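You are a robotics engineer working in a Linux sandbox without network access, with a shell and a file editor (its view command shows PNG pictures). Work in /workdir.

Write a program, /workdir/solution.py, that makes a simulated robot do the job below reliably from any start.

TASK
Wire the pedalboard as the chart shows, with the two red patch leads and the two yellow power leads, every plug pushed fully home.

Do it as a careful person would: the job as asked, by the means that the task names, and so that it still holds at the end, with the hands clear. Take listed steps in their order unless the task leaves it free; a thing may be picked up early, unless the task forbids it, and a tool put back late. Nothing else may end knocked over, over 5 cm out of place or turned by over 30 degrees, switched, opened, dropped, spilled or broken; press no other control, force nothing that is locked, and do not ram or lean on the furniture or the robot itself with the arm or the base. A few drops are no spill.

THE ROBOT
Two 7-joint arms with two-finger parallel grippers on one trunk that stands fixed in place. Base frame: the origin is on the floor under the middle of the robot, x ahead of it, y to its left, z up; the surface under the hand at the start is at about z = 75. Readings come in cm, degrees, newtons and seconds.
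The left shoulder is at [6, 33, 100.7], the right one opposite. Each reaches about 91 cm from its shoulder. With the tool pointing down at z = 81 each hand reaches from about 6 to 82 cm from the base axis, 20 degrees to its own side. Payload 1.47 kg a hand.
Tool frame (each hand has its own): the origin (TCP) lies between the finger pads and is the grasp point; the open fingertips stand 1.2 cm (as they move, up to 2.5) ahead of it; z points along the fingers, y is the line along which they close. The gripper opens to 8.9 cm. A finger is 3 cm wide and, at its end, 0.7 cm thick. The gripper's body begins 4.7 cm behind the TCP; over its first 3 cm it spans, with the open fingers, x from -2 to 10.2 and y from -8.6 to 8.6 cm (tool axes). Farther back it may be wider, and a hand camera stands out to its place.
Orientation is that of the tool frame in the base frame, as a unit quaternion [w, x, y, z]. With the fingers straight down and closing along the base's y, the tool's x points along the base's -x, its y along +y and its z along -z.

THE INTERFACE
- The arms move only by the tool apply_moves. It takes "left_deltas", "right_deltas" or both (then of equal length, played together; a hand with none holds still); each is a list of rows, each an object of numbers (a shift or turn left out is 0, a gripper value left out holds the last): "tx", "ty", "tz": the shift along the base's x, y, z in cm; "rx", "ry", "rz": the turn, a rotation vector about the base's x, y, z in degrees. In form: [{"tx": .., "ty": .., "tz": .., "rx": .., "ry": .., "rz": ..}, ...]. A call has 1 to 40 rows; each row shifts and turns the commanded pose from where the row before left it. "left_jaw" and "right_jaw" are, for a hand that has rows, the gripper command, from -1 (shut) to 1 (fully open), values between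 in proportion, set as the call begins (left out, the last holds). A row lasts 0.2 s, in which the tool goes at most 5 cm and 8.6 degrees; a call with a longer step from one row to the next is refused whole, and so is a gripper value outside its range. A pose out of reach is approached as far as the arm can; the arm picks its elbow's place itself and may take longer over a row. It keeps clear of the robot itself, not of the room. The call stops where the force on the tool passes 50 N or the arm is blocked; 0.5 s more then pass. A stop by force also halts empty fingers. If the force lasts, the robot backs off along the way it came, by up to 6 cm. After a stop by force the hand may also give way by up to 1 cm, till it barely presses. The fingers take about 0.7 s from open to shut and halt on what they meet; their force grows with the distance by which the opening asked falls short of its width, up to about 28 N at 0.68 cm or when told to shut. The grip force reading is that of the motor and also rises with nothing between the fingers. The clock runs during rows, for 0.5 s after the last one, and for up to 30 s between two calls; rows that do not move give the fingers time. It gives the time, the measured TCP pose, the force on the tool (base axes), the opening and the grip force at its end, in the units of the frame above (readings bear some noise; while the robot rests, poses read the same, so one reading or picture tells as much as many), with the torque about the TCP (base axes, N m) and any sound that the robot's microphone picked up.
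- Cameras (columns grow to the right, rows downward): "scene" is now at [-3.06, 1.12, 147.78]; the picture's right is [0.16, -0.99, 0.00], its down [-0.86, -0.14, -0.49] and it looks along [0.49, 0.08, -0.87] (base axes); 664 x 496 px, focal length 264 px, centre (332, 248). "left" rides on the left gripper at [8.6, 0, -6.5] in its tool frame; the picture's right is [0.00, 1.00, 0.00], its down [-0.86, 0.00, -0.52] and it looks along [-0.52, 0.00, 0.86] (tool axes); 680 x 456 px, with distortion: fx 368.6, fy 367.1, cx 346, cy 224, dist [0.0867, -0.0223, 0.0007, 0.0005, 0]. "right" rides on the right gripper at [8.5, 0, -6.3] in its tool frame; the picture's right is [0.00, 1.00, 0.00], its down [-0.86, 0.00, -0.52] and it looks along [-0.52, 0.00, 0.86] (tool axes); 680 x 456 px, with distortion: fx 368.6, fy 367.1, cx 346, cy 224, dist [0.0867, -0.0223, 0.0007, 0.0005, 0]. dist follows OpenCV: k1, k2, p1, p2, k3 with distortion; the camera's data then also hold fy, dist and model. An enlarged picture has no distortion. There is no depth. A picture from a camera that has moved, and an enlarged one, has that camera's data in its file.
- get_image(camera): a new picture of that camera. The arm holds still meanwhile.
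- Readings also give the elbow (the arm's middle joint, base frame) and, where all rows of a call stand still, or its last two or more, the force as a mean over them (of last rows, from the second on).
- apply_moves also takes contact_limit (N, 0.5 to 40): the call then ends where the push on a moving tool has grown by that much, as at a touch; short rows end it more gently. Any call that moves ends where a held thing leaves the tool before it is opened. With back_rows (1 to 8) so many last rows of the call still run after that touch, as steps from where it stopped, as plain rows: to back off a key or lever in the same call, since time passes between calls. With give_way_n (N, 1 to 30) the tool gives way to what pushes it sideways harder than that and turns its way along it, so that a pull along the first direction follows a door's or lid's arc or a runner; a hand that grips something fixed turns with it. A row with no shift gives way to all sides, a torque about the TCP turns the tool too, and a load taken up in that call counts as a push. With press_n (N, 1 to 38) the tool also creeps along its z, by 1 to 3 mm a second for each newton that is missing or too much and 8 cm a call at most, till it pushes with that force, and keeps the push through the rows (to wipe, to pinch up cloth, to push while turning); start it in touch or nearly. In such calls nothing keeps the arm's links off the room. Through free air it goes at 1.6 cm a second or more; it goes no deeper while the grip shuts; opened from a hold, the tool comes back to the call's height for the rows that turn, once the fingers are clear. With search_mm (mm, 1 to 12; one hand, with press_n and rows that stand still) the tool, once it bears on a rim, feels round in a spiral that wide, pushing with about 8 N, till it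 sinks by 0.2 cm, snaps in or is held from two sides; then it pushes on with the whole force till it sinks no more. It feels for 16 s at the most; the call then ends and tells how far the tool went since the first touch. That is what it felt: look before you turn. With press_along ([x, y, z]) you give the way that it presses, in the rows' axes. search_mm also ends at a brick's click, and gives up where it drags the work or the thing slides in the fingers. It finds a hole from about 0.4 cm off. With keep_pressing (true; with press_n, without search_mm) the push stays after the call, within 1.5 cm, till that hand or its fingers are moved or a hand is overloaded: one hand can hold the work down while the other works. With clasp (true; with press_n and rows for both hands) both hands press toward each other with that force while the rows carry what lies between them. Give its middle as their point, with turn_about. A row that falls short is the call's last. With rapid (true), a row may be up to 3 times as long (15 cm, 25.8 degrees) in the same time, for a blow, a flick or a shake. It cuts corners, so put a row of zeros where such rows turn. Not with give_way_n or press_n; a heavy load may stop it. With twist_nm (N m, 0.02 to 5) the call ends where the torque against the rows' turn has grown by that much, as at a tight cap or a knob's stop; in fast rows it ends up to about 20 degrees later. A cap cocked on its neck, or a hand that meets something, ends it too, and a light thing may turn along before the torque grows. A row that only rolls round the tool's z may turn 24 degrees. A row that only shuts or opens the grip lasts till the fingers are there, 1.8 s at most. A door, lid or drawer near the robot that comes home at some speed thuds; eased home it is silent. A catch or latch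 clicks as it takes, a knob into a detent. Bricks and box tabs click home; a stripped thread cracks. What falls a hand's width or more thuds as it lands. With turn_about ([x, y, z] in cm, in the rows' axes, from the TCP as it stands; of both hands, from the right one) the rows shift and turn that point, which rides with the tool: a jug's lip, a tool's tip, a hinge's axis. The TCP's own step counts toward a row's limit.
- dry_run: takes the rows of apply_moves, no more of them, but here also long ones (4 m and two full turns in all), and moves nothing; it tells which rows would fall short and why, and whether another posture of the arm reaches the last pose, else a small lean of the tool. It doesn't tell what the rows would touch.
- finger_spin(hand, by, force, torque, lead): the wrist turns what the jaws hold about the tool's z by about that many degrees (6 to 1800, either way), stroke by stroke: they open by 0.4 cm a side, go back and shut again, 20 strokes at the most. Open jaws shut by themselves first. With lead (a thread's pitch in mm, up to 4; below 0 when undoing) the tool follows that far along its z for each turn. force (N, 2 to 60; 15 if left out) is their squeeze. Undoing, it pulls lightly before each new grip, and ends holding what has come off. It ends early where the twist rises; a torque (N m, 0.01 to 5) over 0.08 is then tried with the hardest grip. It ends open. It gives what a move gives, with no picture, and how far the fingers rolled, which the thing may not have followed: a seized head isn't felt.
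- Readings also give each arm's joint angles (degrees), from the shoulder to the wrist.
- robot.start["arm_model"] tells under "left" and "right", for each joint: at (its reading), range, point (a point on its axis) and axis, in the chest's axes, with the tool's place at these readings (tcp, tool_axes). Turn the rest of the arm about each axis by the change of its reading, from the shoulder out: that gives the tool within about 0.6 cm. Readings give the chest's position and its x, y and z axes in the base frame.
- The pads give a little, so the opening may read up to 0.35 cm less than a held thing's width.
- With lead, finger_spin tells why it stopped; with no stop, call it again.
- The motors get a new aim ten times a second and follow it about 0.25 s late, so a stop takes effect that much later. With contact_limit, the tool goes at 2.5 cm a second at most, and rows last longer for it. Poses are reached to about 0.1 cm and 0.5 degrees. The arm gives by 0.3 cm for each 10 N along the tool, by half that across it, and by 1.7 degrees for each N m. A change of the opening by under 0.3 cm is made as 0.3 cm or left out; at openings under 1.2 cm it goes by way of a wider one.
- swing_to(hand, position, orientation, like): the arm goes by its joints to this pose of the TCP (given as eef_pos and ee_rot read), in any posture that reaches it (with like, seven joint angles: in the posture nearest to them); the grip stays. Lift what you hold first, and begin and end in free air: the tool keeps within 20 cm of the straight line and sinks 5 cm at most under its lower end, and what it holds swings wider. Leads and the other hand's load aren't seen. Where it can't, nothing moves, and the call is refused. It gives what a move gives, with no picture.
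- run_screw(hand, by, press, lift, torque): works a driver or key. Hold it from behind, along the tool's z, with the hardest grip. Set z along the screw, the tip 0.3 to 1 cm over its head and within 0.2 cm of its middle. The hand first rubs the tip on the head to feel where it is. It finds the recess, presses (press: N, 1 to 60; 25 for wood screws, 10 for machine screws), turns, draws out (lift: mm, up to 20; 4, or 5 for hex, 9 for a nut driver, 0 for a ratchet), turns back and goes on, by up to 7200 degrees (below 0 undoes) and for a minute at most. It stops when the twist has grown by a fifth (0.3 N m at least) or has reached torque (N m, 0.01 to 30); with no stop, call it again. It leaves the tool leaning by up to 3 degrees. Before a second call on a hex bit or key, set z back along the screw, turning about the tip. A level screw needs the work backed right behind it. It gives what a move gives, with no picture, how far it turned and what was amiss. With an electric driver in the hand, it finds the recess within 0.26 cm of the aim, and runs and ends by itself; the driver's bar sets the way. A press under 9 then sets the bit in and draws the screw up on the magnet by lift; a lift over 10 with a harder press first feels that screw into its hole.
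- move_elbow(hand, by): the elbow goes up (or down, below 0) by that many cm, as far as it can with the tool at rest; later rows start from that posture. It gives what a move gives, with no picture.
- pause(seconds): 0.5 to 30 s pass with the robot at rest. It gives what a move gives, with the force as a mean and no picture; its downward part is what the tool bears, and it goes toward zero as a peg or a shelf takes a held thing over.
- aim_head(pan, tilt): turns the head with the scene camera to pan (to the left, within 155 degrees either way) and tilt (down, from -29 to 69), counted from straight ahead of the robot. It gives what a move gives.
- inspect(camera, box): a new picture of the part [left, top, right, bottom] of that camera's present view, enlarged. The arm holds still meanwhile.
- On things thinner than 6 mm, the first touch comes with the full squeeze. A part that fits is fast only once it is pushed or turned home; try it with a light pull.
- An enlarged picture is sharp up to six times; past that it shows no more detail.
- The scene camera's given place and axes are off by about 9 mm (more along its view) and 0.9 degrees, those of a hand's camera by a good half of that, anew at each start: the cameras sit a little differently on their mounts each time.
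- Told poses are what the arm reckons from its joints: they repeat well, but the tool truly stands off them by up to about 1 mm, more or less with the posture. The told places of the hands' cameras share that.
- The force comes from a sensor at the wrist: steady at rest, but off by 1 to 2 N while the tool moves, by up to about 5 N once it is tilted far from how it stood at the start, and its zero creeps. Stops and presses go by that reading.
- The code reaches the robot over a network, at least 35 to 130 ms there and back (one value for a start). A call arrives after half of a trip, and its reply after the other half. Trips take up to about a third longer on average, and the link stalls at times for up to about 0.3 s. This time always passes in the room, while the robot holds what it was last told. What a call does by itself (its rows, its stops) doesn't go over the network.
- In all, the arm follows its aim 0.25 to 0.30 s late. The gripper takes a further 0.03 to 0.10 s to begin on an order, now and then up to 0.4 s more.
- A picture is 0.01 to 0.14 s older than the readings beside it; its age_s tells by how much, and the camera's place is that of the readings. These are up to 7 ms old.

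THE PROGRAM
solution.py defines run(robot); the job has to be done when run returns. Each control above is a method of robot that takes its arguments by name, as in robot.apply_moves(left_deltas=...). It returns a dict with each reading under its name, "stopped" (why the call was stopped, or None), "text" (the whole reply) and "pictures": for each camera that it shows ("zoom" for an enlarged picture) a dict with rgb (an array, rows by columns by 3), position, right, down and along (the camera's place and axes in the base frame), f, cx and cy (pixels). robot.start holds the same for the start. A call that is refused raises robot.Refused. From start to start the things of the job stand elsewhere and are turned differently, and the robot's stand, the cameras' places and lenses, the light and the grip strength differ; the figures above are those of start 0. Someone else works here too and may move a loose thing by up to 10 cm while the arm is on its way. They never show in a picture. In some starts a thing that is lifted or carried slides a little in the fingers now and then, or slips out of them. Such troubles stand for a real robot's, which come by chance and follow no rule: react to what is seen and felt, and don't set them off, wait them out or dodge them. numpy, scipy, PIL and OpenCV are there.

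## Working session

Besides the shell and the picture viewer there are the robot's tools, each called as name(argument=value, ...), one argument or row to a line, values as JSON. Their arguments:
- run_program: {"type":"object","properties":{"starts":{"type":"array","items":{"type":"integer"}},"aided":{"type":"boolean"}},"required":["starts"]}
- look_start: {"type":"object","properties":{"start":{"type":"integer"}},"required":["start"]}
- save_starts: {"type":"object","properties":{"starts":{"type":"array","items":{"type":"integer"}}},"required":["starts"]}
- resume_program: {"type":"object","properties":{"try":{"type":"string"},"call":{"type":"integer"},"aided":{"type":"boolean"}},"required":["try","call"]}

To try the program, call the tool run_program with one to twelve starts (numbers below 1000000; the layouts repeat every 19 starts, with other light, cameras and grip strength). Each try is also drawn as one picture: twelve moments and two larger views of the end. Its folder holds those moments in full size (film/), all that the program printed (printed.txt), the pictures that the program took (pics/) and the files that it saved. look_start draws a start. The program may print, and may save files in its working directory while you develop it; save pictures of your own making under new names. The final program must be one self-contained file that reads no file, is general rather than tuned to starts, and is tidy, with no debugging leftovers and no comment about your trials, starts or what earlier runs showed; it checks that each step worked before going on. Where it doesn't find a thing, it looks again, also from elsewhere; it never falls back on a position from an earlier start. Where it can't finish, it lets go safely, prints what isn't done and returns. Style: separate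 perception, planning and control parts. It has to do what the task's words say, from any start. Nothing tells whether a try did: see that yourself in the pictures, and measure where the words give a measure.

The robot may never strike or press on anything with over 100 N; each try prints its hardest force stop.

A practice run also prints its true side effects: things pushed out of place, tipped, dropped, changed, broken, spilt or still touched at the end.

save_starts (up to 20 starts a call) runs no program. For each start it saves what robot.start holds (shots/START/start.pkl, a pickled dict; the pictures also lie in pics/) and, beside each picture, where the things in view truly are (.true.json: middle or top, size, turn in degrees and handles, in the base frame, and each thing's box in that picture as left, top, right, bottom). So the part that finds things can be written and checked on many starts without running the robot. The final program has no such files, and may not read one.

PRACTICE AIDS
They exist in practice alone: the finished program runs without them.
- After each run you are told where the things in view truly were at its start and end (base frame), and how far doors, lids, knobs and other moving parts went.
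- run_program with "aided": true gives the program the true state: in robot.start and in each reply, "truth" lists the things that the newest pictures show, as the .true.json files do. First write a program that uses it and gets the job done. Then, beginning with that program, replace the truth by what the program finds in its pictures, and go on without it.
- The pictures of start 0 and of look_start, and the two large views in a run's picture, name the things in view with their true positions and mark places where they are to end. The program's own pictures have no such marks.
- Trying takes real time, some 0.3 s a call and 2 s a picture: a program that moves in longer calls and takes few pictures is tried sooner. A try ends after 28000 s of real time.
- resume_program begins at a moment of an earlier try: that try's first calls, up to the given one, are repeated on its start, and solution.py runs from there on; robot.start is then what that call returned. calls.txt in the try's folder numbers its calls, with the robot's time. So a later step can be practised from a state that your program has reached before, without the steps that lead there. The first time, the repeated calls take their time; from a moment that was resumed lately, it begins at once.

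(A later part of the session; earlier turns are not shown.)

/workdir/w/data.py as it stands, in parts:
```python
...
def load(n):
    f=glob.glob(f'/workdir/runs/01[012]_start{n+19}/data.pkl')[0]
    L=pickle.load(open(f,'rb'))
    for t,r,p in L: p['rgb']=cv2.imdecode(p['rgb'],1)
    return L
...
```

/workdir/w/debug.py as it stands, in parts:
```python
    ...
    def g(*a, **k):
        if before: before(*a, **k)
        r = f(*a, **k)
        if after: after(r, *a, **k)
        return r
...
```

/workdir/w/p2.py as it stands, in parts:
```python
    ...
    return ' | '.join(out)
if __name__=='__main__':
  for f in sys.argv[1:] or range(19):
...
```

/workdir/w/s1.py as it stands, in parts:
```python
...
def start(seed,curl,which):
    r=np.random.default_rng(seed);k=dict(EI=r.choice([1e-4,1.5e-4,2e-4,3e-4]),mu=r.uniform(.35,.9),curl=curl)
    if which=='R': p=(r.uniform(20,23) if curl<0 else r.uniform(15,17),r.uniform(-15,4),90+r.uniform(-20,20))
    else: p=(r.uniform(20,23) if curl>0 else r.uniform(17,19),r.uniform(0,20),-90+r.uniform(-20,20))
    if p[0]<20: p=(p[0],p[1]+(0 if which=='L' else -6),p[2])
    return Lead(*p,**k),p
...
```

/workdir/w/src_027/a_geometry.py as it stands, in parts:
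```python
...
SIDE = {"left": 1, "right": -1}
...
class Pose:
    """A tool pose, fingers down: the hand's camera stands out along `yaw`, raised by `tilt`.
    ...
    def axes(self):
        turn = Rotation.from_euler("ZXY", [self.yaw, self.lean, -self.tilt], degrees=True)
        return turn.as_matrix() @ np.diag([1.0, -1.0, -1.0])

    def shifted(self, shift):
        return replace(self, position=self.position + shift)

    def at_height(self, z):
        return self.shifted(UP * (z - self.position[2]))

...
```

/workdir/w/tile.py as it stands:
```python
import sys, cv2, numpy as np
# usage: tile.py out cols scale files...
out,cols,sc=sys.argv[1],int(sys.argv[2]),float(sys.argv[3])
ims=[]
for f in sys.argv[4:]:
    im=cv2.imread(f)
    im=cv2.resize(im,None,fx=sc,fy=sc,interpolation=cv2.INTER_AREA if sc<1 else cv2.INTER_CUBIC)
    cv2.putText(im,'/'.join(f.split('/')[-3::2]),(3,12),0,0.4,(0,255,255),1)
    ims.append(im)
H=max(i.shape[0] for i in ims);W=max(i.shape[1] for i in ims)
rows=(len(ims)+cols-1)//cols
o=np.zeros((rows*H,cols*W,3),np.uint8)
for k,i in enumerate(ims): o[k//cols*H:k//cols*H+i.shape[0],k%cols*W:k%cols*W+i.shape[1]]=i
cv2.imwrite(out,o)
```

```bash
cd /workdir; cat w/kin.py; sed -n 52,72p runs/029_start27/calls.txt | cut -c1-150; ls runs/029_start27/pics | grep -e left -e right | grep png | tr '\n' ' '
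```

```text
import numpy as np, pickle
from scipy.spatial.transform import Rotation as Rot
d=pickle.load(open('../shots/0/start.pkl','rb'))
for h in ('left','right'):
    m=d['arm_model'][h]
    pts=np.array(m['point']);print(h,[round(np.linalg.norm(pts[i]-pts[i+1]),2) for i in range(6)],np.linalg.norm(pts[6]-m['tcp']))
52 100.8 s apply_moves
53 100.9 s get_image
54 102.1 s apply_moves
55 104.9 s apply_moves
56 106.0 s apply_moves
57 109.4 s apply_moves
58 111.0 s apply_moves
59 118.0 s apply_moves
60 129.3 s apply_moves
61 129.4 s get_image
62 129.5 s get_image
63 129.7 s get_image
64 135.3 s apply_moves
65 135.5 s get_image
66 141.3 s apply_moves
67 141.4 s get_image
68 141.6 s get_image
69 155.7 s apply_moves
70 155.8 s get_image
71 155.9 s inspect
72 156.1 s inspect
000_left.png 000_right.png 010_left.png 012_left.png 015_left.png 017_left.png 019_left.png 022_left.png 026_right.png 028_right.png 031_right.png 033_right.png 035_right.png 038_right.png 067_right.png 082_left.png 
```

```bash
cd /workdir; ls runs/029_start34/pics | grep -e left -e right | grep png | tail -2; python3 w/tile.py w/t.png 2 1.4 runs/029_start27/pics/082_left.png runs/029_start27/pics/084_scene.png; python3 - <<'E'
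import pickle,numpy as np
np.set_printoptions(precision=2,suppress=True)
d=pickle.load(open('/workdir/shots/0/start.pkl','rb'))
for h in ('left','right'):
    m=d['arm_model'][h]
    for k,v in m.items(): print(h,k,np.array(v).tolist())
E
```

```text
067_left.png
081_right.png
left at [65.9, -19.74, -37.07, 121.12, -12.17, 75.21, -146.34]
left range [[-175.0, 175.0], [-116.0, 118.0], [-175.0, 175.0], [-3.0, 181.0], [-175.0, 175.0], [-95.0, 178.0], [-175.0, 175.0]]
left point [[6.0, 33.0, 0.0], [6.0, 33.0, 0.0], [1.96, 42.04, 27.58], [6.46, 39.73, 28.99], [36.54, 21.67, 27.56], [36.54, 21.67, 27.56], [42.87, 17.47, 17.86]]
left axis [[0.0, 0.0, -1.0], [0.9128, 0.4083, 0.0], [0.1379, -0.3084, -0.9412], [0.4966, 0.8437, -0.2037], [-0.8049, 0.5355, 0.2557], [0.5539, 0.8326, 0.0001], [0.0003, -0.0003, 1.0]]
left slides [False, False, False, False, False, False, False]
left tcp [42.86, 17.47, 2.88]
left tool_axes [[-1.0, -0.0004, 0.0003], [-0.0004, 1.0, 0.0003], [-0.0003, 0.0003, -1.0]]
right at [76.78, -43.28, -40.06, 116.73, -26.51, 98.12, -138.84]
right range [[-175.0, 175.0], [-116.0, 118.0], [-175.0, 175.0], [-3.0, 181.0], [-175.0, 175.0], [-95.0, 178.0], [-175.0, 175.0]]
right point [[6.0, -33.0, 0.0], [6.0, -33.0, 0.0], [1.41, -52.55, 21.33], [5.36, -50.48, 24.09], [32.39, -31.35, 35.79], [32.39, -31.35, 35.79], [38.1, -26.34, 26.09]]
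right axis [[0.0, 0.0, 1.0], [-0.9735, 0.2287, 0.0], [-0.1568, -0.6673, 0.7281], [-0.6379, 0.6312, 0.4412], [0.7439, 0.6532, 0.1411], [-0.6597, 0.7515, -0.0008], [0.0004, -0.0007, -1.0]]
right slides [False, False, False, False, False, False, False]
right tcp [38.11, -26.35, 11.11]
right tool_axes [[-1.0, -0.002, -0.0004], [-0.002, 1.0, -0.0007], [0.0004, -0.0007, -1.0]][ WARN:0@0.027] global loadsave.cpp:275 findDecoder imread_('runs/029_start27/pics/084_scene.png'): can't open/read file: check file path/integrity
Traceback (most recent call last):
  File "/workdir/w/tile.py", line 7, in <module>
    im=cv2.resize(im,None,fx=sc,fy=sc,interpolation=cv2.INTER_AREA if sc<1 else cv2.INTER_CUBIC)
cv2.error: OpenCV(4.12.0) /io/opencv/modules/imgproc/src/resize.cpp:4208: error: (-215:Assertion failed) !ssize.empty() in function 'resize'
```

View /workdir/w/t.png

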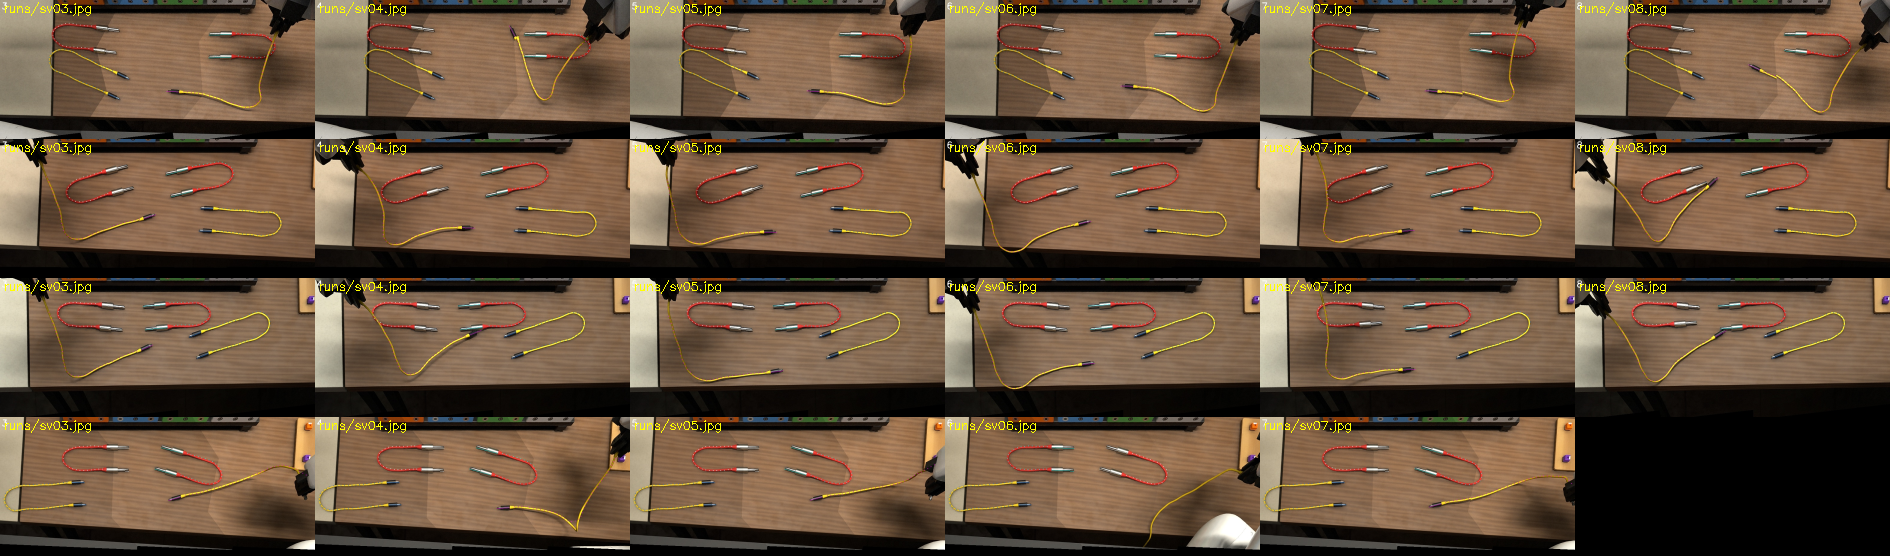

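```bash
cd /workdir; ls runs/029_start27/pics | grep '^08.*png'; python3 w/tile.py w/t.png 2 1.4 runs/029_start27/pics/082_left.png runs/029_start34/pics/081_right.png $(ls runs/029_start27/pics/08[5-9]_scene.png | head -1) $(ls runs/029_start34/pics/08[4-9]_scene.png | head -1)
```

```text
080_scene.png
082_left.png
085_scene.png
086_scene.png
089_scene.png
```

View /workdir/w/t.png

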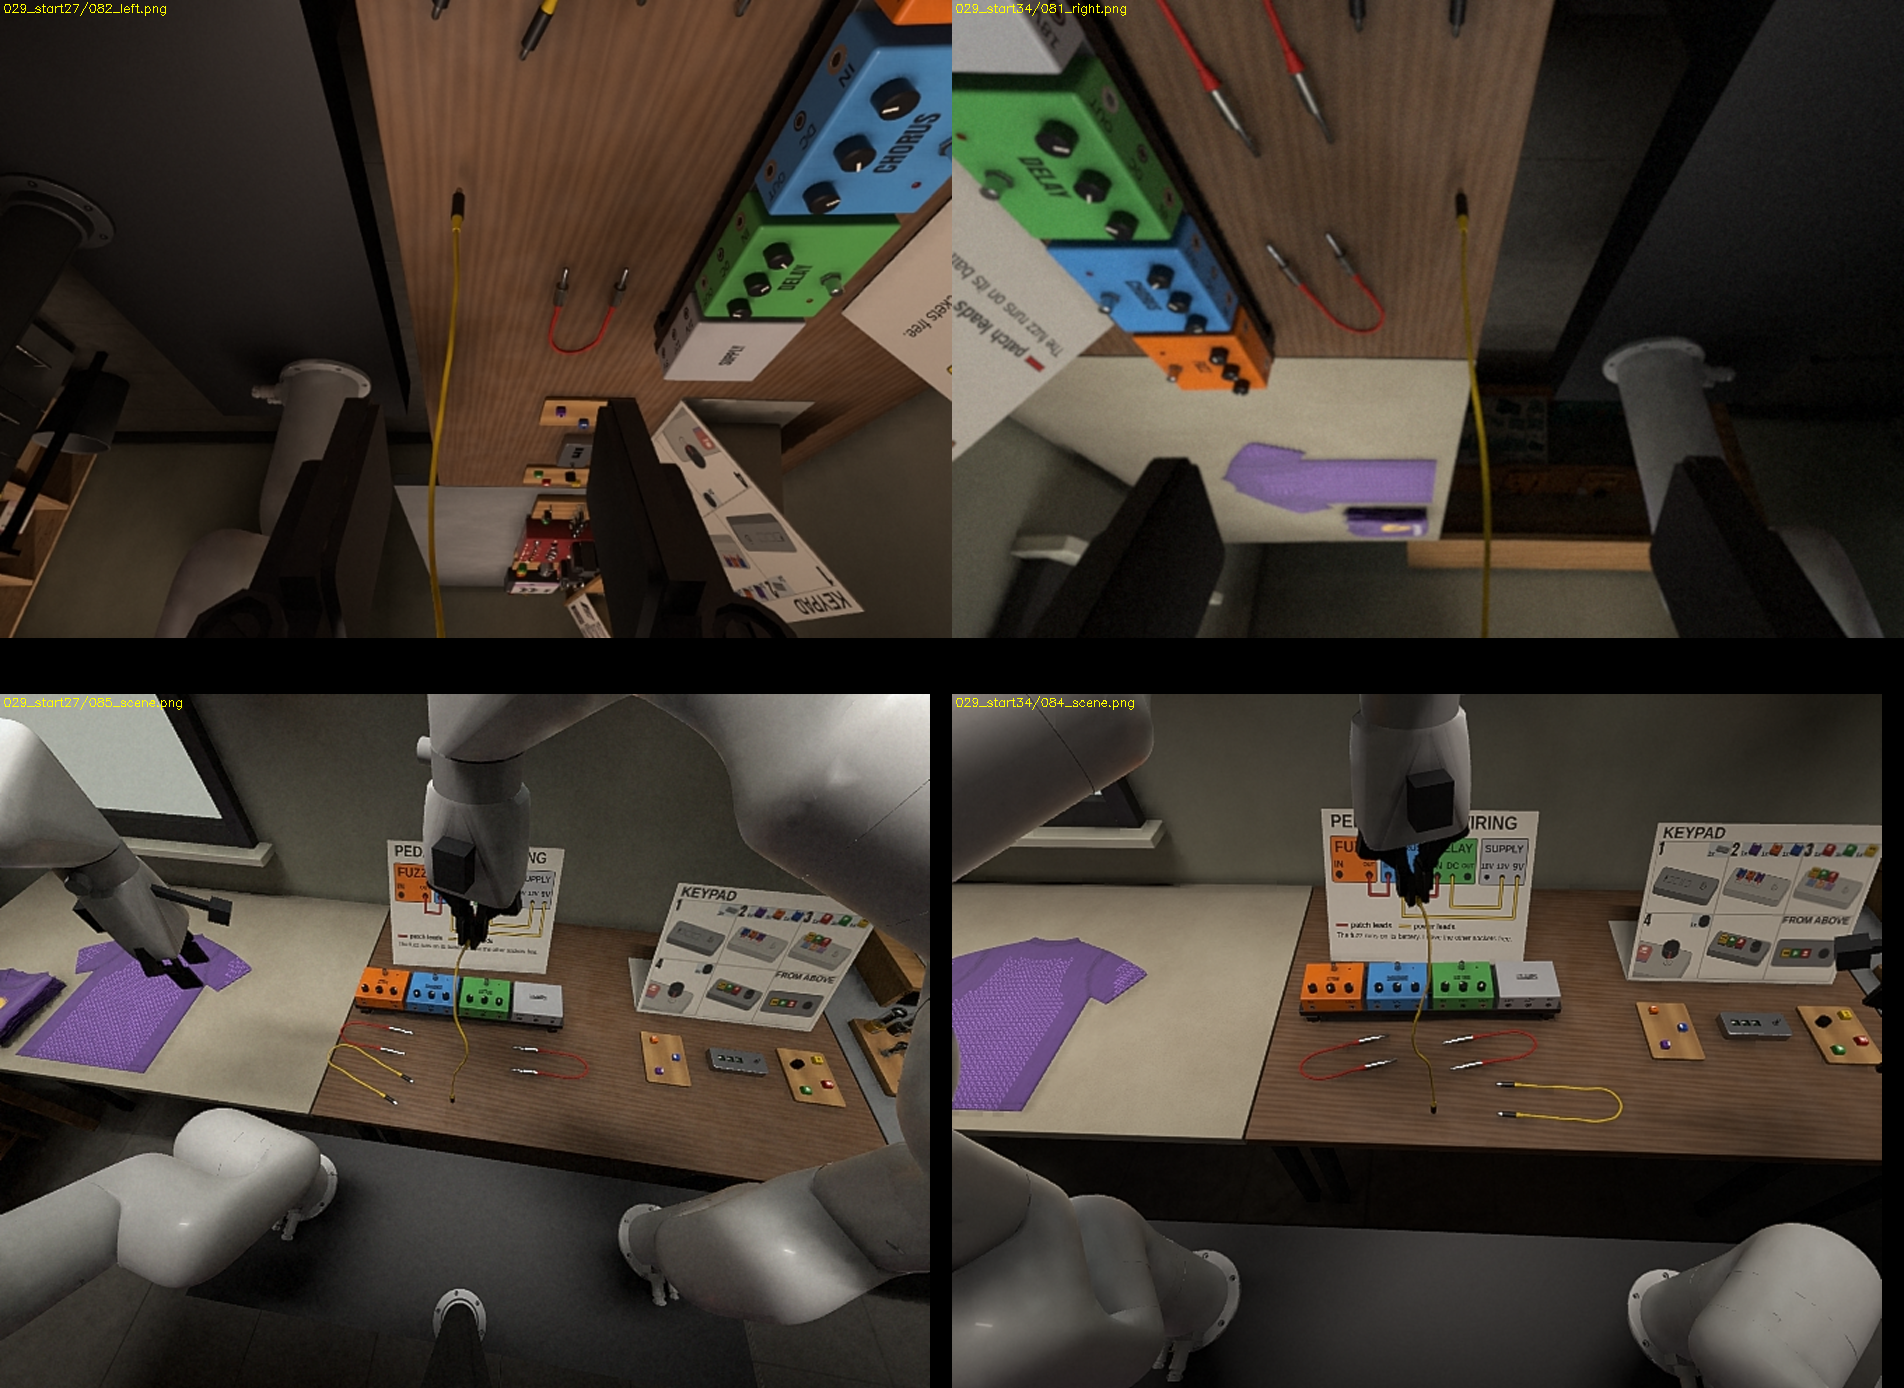

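```bash
cd /workdir; cat > w/ik.py <<'E'
import numpy as np, pickle
from scipy.spatial.transform import Rotation as Rot
exec(open('/workdir/src/a_geometry.py').read())
np.set_printoptions(precision=0,suppress=True,linewidth=200)
D=pickle.load(open('/workdir/shots/0/start.pkl','rb'))['arm_model']
def fk(h,q):
    m=D[h];P=np.array(m['point'],float);A=np.array(m['axis'],float);t=np.array(m['tcp'],float);R=np.array(m['tool_axes'],float).T
    for i in range(7):
        r=Rot.from_rotvec(A[i]*(q[i]-m['at'][i]),degrees=True).as_matrix()
        P[i+1:]=(P[i+1:]-P[i])@r.T+P[i];t=r@(t-P[i])+P[i];A[i+1:]=A[i+1:]@r.T;R=r@R
    return t+[0,0,100.7],R,P+[0,0,100.7],A
def follow(h,q,poses,n=30):
    q=np.array(q,float);lo,hi=np.array(D[h]['range']).T;out=[]
    V=[np.r_[p.position,p.yaw,p.tilt,p.lean] for p in poses]
    for a,b in zip(V,V[1:]):
        worst=0
        for x in np.linspace(a,b,n):
            p=Pose(x[:3],*x[3:])
            for it in range(6):
                t,R,P,A=fk(h,q);e=np.r_[p.position-t,30*Rot.from_matrix(p.axes@R.T).as_rotvec()]
                J=np.r_[np.cross(A,t-P).T,30*A.T];Ji=J.T@np.linalg.inv(J@J.T+np.eye(6))
                push=-0.1*np.sign(q-(lo+hi)/2)*np.clip(1-np.minimum(q-lo,hi-q)/25,0,1)
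                q=np.clip(q+np.degrees(Ji@e+(np.eye(7)-Ji@J)@push),lo,hi)
            worst=max(worst,np.linalg.norm(e))
        print('   q',q,'elbow',P[3],'W',P[4],'err %.1f'%worst)
    return q
PJ=[15.0, -47.0, -29.0, 130.0, -21.0, 92.0, -77.0]
if __name__=='__main__':
  for h in ('left',):
    s=SIDE[h];park=Pose(np.array([30.,48*s,108]),-70*s);print(fk(h,PJ)[0])
    for x,y,z in ((28,-5,92),(38,-5,92),(35,-10,100),(35,0,92)):
      for yaw,tilt in ((90,-90),(120,-90),(70,-90),(-90,90),(-60,90),(-270,-90)):
        print(h,x,y,z,yaw,tilt);g=Pose(np.array([x,y*s,z],float),yaw*s,tilt);pre=g.shifted(-10*g.axes[:,2])
        follow(h,PJ,[park,replace(pre.shifted(np.array([0,15*s,8])),tilt=tilt/3),pre,g])
E
python3 w/ik.py; grep -h 'park' runs/029_start27/log.txt | sort | uniq -c | head
```

```text
[ 30.  48. 109.]
left 28 -5 92 90 -90
   q [-15. -55.  13. 156.  41.  85.  76.] elbow [-14.  26. 122.] W [ 21.  31. 122.] err 0.0
   q [ -6.  -3.  15. 168.  99.  88.  15.] elbow [  9.  32. 130.] W [26. 30. 99.] err 0.0
   q [  6.   3.  27. 160. 122.  79.  14.] elbow [ 12.  30. 130.] W [26. 20. 99.] err 0.0
left 28 -5 92 120 -90
   q [-28. -95.  19. 167.  51. 102. 105.] elbow [-19.  18. 103.] W [ 10.  27. 120.] err 0.0
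   q [149. 106. -49. 181.  42. -92. -73.] elbow [-15.  16.  89.] W [17. 29. 94.] err 66.8
   q [136. 100. -67. 164.  24. -89. -86.] elbow [-11.  10.  94.] W [22. 20. 92.] err 0.0
left 28 -5 92 70 -90
   q [ -6. -35.   9. 145.  34.  83.  62.] elbow [ -7.  31. 128.] W [ 28.  30. 123.] err 0.0
   q [  3.  13.   6. 145.  78.  93.  21.] elbow [ 18.  32. 128.] W [37. 29. 99.] err 0.0
   q [ 12.  13.  15. 146.  95.  85.  21.] elbow [ 17.  29. 128.] W [34. 19. 99.] err 0.0
left 28 -5 92 -90 90
   q [ 33. -59. -22. 159.  10.  68. -73.] elbow [-12.  47. 120.] W [ 21.  34. 120.] err 0.0
   q [  93.  -49.  -89.  168.   82.   41. -165.] elbow [ 13.  55. 120.] W [26. 30. 99.] err 0.0
   q [ 144.   -8. -111.  160.  120.   75. -168.] elbow [ 14.  32. 129.] W [26. 20. 99.] err 1.6
left 28 -5 92 -60 90
   q [ 18. -87.   3. 171.  23.  73. -44.] elbow [-22.  42. 108.] W [ 10.  31. 119.] err 0.0
   q [  66. -109. -169.  171. -175.   11.   20.] elbow [-3. 58. 87.] W [13. 27. 85.] err 46.0
   q [  64. -116. -175.  163. -175.   28.    7.] elbow [-4. 55. 83.] W [13. 24. 81.] err 18.0
left 28 -5 92 -270 -90
   q [ 110. -116.  -40.  153.  -55.  109. -175.] elbow [19. 58. 91.] W [ 27.  37. 119.] err 5.3
   q [  57. -116. -149.  169.  -86.   42. -175.] elbow [-5. 55. 84.] W [20. 30. 87.] err 34.6
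   q [ 122. -106. -115.  143. -152.   -2. -148.] elbow [25. 54. 90.] W [32. 20. 86.] err 34.7
left 38 -5 92 90 -90
   q [ -5. -30.   7. 143.  36.  70.  78.] elbow [ -4.  31. 129.] W [ 31.  31. 122.] err 0.0
   q [  7.  10.  -0. 149.  96.  88.  20.] elbow [ 16.  32. 129.] W [35. 30. 99.] err 0.0
   q [ 16.  14.   9. 144. 112.  79.  20.] elbow [ 17.  29. 128.] W [35. 20. 99.] err 0.0
left 38 -5 92 120 -90
   q [-15. -59.  22. 159.  49.  69. 104.] elbow [-15.  25. 120.] W [ 20.  27. 120.] err 0.0
   q [  2. -13.  34. 176. 154.  80.  13.] elbow [  3.  30. 130.] W [19. 24. 99.] err 0.0
   q [ 10.   5.  31. 157. 160.  72.   4.] elbow [ 12.  29. 130.] W [ 25.  16. 100.] err 0.0
left 38 -5 92 70 -90
   q [  2. -14.   2. 129.  30.  76.  64.] elbow [  4.  33. 130.] W [ 38.  31. 123.] err 0.0
   q [  3.  25.   3. 126.  77.  96.  28.] elbow [ 23.  32. 125.] W [46. 29. 99.] err 0.0
   q [ 11.  24.  10. 128.  88.  86.  28.] elbow [ 22.  29. 125.] W [43. 19. 99.] err 0.0
left 38 -5 92 -90 90
   q [ 42. -36. -32. 145.  12.  60. -82.] elbow [ -2.  44. 127.] W [ 30.  33. 121.] err 0.0
   q [ 106.  -61.  -98.  151.   66.   33. -152.] elbow [ 18.  57. 114.] W [34. 30. 99.] err 0.0
   q [ 125.  -94.  -93.  146.   56.   -1. -151.] elbow [27. 54. 99.] W [34. 20. 99.] err 0.0
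left 38 -5 92 -60 90
   q [ 27. -56. -10. 163.  14.  51. -47.] elbow [-13.  43. 121.] W [ 20.  30. 119.] err 0.0
   q [ 124.  -97. -123.  175.  -31.  -60.  -95.] elbow [26. 54. 94.] W [14. 21. 93.] err 1.6
   q [ 152.  -86. -114.  156.  -25.  -69.  -76.] elbow [ 34.  43. 101.] W [19. 13. 90.] err 0.0
left 38 -5 92 -270 -90
   q [ 120. -116.  -43.  138.  -68.  114. -175.] elbow [23. 55. 91.] W [ 36.  38. 119.] err 8.8
   q [  76. -116. -127.  154.  -79.   35. -175.] elbow [ 4. 58. 85.] W [28. 33. 85.] err 33.3
   q [ 117. -116. -113.  142.  -86.   11. -175.] elbow [22. 53. 86.] W [33. 20. 86.] err 33.4
left 35 -10 100 90 -90
   q [ -9. -38.  16. 135.  40.  82.  87.] elbow [ -8.  29. 127.] W [ 27.  27. 130.] err 0.0
   q [  6.  -9.  12. 155. 106.  81.  33.] elbow [  6.  32. 130.] W [ 31.  25. 106.] err 0.0
   q [ 15.  -0.  21. 145. 121.  70.  30.] elbow [ 10.  30. 130.] W [ 31.  15. 107.] err 0.0
left 35 -10 100 120 -90
   q [-22. -67.  26. 147.  51.  86. 113.] elbow [-17.  22. 116.] W [ 16.  23. 128.] err 0.0
   q [  0. -60.  69. 173. 175.  57.  57.] elbow [-19.  28. 117.] W [ 12.  17. 104.] err 0.1
   q [  7. -13.  48. 153. 173.  55.  14.] elbow [  2.  30. 130.] W [ 21.  10. 107.] err 0.0
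left 35 -10 100 70 -90
   q [ -1. -21.  10. 122.  33.  86.  74.] elbow [  0.  32. 130.] W [ 35.  27. 130.] err 0.0
   q [  6.  11.   8. 132.  84.  93.  37.] elbow [ 16.  31. 129.] W [ 43.  24. 106.] err 0.0
   q [ 14.  11.  16. 131.  96.  82.  37.] elbow [ 16.  29. 128.] W [ 39.  15. 106.] err 0.0
left 35 -10 100 -90 90
   q [ 39. -39. -19. 138.  17.  68. -71.] elbow [ -4.  44. 127.] W [ 28.  29. 128.] err 0.0
   q [  96.  -33.  -73.  154.   95.   50. -152.] elbow [ 13.  47. 126.] W [ 31.  25. 107.] err 0.0
   q [ 112.   -2.  -76.  145.  120.   69. -151.] elbow [ 11.  31. 130.] W [ 31.  15. 107.] err 0.0
left 35 -10 100 -60 90
   q [ 25. -57.   2. 151.  20.  62. -39.] elbow [-14.  42. 121.] W [ 17.  26. 126.] err 0.0
   q [153. -67. -98. 173.  -7. -86. -66.] elbow [ 33.  41. 111.] W [12. 17. 97.] err 0.0
   q [163. -89. -92. 154.  -2. -76. -89.] elbow [ 36.  37. 101.] W [ 16.   8. 100.] err 0.0
left 35 -10 100 -270 -90
   q [ 134. -107.  -34.  131.  -61.  113. -175.] elbow [28. 52. 96.] W [ 35.  34. 126.] err 2.5
   q [ 105. -116. -105.  154.  -84.   21. -175.] elbow [18. 57. 87.] W [31. 25. 93.] err 17.9
   q [ 138.  -97.  -99.  130. -136.   -2. -145.] elbow [31. 49. 96.] W [39. 15. 94.] err 18.0
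left 35 0 92 90 -90
   q [-11. -36.   3. 147.  33.  76.  72.] elbow [ -7.  30. 128.] W [ 28.  35. 123.] err 0.0
   q [  3.   6.  -7. 155.  87.  92.  18.] elbow [ 14.  33. 129.] W [33. 35. 99.] err 0.0
   q [ 14.   8.   4. 153. 106.  84.  18.] elbow [ 15.  30. 129.] W [33. 25. 99.] err 0.0
left 35 0 92 120 -90
   q [-23. -68.  15. 162.  43.  80.  97.] elbow [-17.  22. 117.] W [ 17.  31. 121.] err 0.0
   q [  62. -109.  175.  174.  175.   12.  170.] elbow [-10.  57.  96.] W [ 7. 29. 85.] err 59.2
   q [-26. -82. 109. 173. 175.  77.  78.] elbow [-19.  17.  99.] W [16. 20. 94.] err 32.1
left 35 0 92 70 -90
   q [ -3. -20.  -1. 134.  27.  80.  58.] elbow [  1.  33. 130.] W [ 35.  35. 123.] err 0.0
   q [  0.  21.  -2. 132.  71. 100.  25.] elbow [ 22.  33. 126.] W [44. 34. 99.] err 0.0
   q [  9.  19.   6. 137.  84.  91.  25.] elbow [ 20.  30. 127.] W [40. 24. 99.] err 0.0
left 35 0 92 -90 90
   q [ 36. -45. -35. 149.   6.  66. -83.] elbow [ -7.  46. 124.] W [ 27.  38. 121.] err 0.0
   q [  89.  -63.  -97.  159.   50.   36. -142.] elbow [ 11.  59. 114.] W [30. 35. 98.] err 0.0
   q [ 112.  -86.  -95.  155.   59.    7. -151.] elbow [ 22.  58. 102.] W [31. 25. 99.] err 0.0
left 35 0 92 -60 90
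   q [ 19. -68. -15. 166.  10.  62. -52.] elbow [-18.  43. 116.] W [ 17.  35. 119.] err 0.0
   q [163.  92. 175. 181.  80.  64. 175.] elbow [-16.  26. 120.] W [ 14.  41. 108.] err 43.9
   q [116. 117. -74. 159.  29. -95. 110.] elbow [-1.  8. 86.] W [29. 25. 95.] err 48.0
left 35 0 92 -270 -90
   q [ 115. -116.  -37.  142.  -62.  120. -175.] elbow [20. 57. 92.] W [ 31.  41. 121.] err 10.1
   q [  40. -116. -144.  163.  -77.   59. -175.] elbow [-11.  51.  84.] W [22. 37. 84.] err 41.1
   q [  97. -116. -123.  153.  -85.   19. -175.] elbow [13. 57. 85.] W [29. 26. 86.] err 41.5
      1     park left [-10.1, 35.5, 125.61] [1.9, -42.4, -22.2, 131.1, -14.7, 89.1, -84.7]
      1     park left [-10.6, 38.3, 124.8] [10.0, -44.7, -26.9, 130.5, -18.5, 91.2, -80.1]
      1     park left [-10.61, 38.58, 124.8] [10.7, -44.9, -27.1, 130.6, -19.1, 91.1, -79.3]
      1     park left [-10.7, 38.92, 124.61] [11.5, -45.4, -27.5, 130.6, -19.4, 91.3, -79.1]
      1     park right [-10.5, -36.71, 125.21] [5.3, -43.6, -24.3, 130.9, -16.4, 89.8, -82.8]
      1     park right [-9.49, -33.19, 126.1] [-5.3, -40.9, -17.8, 131.4, -11.5, 88.2, -88.6]
```

```bash
cd /workdir; cat > w/ik2.py <<'E'
exec(open('/workdir/w/ik.py').read().split("if __name__")[0])
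h='left';park=Pose(np.array([30.,48,108]),-70)
for x in (26,42):
  for (y,z,yaw,tilt) in ((12,129,90,-35),(12,129,80,-45),(12,129,-90,35)):
    print(x,y,z,yaw,tilt)
    g=Pose(np.array([x,5.,77.6]),-90);top=Pose(np.array([x,y,z],float),yaw,tilt);l=g.at_height(93)
    follow(h,PJ,[park,l,l.shifted((top.position-l.position)*[.3,.3,.65]),top,Pose(np.array([x,13.,95]),yaw*2/3)])
E
python3 w/ik2.py
```

```text
26 12 129 90 -35
   q [ 38. -23.  15. 145.   7.  57. -41.] elbow [ -0.  36. 130.] W [ 21.  11. 118.] err 0.0
   q [ 37. -26.  11. 109.   5.  97. -43.] elbow [ -1.  37. 129.] W [ 21.  13. 141.] err 0.0
   q [ -3. -40.   8. 105.  42. 107. 109.] elbow [ -9.  31. 126.] W [ 19.  28. 148.] err 0.0
   q [  3. -46.  36. 151.  26.  71.  80.] elbow [-12.  31. 124.] W [ 19.  16. 120.] err 0.0
26 12 129 80 -45
   q [ 38. -23.  15. 145.   7.  57. -41.] elbow [ -0.  36. 130.] W [ 21.  11. 118.] err 0.0
   q [ 37. -26.  11. 109.   5.  97. -43.] elbow [ -1.  37. 129.] W [ 21.  13. 141.] err 0.0
   q [ -1. -38.   3. 109.  50. 109.  98.] elbow [ -8.  32. 127.] W [ 22.  31. 146.] err 0.0
   q [  3. -46.  35. 151.  26.  71.  74.] elbow [-12.  31. 124.] W [ 19.  16. 120.] err 0.0
26 12 129 -90 35
   q [ 38. -23.  15. 145.   7.  57. -41.] elbow [ -0.  36. 130.] W [ 21.  11. 118.] err 0.0
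   q [ 37. -26.  11. 109.   5.  97. -43.] elbow [ -1.  37. 129.] W [ 21.  13. 141.] err 0.0
   q [ 38. -41.  -9. 108.  24.  93. -54.] elbow [ -5.  43. 126.] W [ 20.  30. 147.] err 0.0
   q [ 24. -40.  19. 152.  13.  66. -27.] elbow [ -8.  37. 126.] W [ 20.  17. 120.] err 0.0
42 12 129 90 -35
   q [ 40.  -0.  -2. 124.  -0.  57. -52.] elbow [ 10.  30. 130.] W [ 36.  10. 118.] err 0.0
   q [ 39.  -4.  -3.  89.  -0.  95. -54.] elbow [  9.  31. 130.] W [ 36.  12. 141.] err 0.0
   q [ 30. -13. -15.  86.  30.  96. 111.] elbow [  5.  35. 130.] W [ 35.  28. 148.] err 0.0
   q [ 33. -10.  -4. 130.  -1.  59.  90.] elbow [  6.  33. 130.] W [ 35.  17. 120.] err 0.0
42 12 129 80 -45
   q [ 40.  -0.  -2. 124.  -0.  57. -52.] elbow [ 10.  30. 130.] W [ 36.  10. 118.] err 0.0
   q [ 39.  -4.  -3.  89.  -0.  95. -54.] elbow [  9.  31. 130.] W [ 36.  12. 141.] err 0.0
   q [ 10. -10.  -6.  86.  45. 103.  96.] elbow [  6.  33. 130.] W [ 38.  31. 146.] err 0.2
   q [ 17. -10.  12. 130.   2.  59.  80.] elbow [  6.  32. 130.] W [ 35.  16. 120.] err 0.0
42 12 129 -90 35
   q [ 40.  -0.  -2. 124.  -0.  57. -52.] elbow [ 10.  30. 130.] W [ 36.  10. 118.] err 0.0
   q [ 39.  -4.  -3.  89.  -0.  95. -54.] elbow [  9.  31. 130.] W [ 36.  12. 141.] err 0.0
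   q [ 34. -14. -18.  86.  29.  96. -69.] elbow [  5.  36. 130.] W [ 35.  28. 148.] err 0.0
   q [ 27. -10.   2. 130.   0.  59. -31.] elbow [  6.  33. 130.] W [ 35.  17. 120.] err 0.0
```

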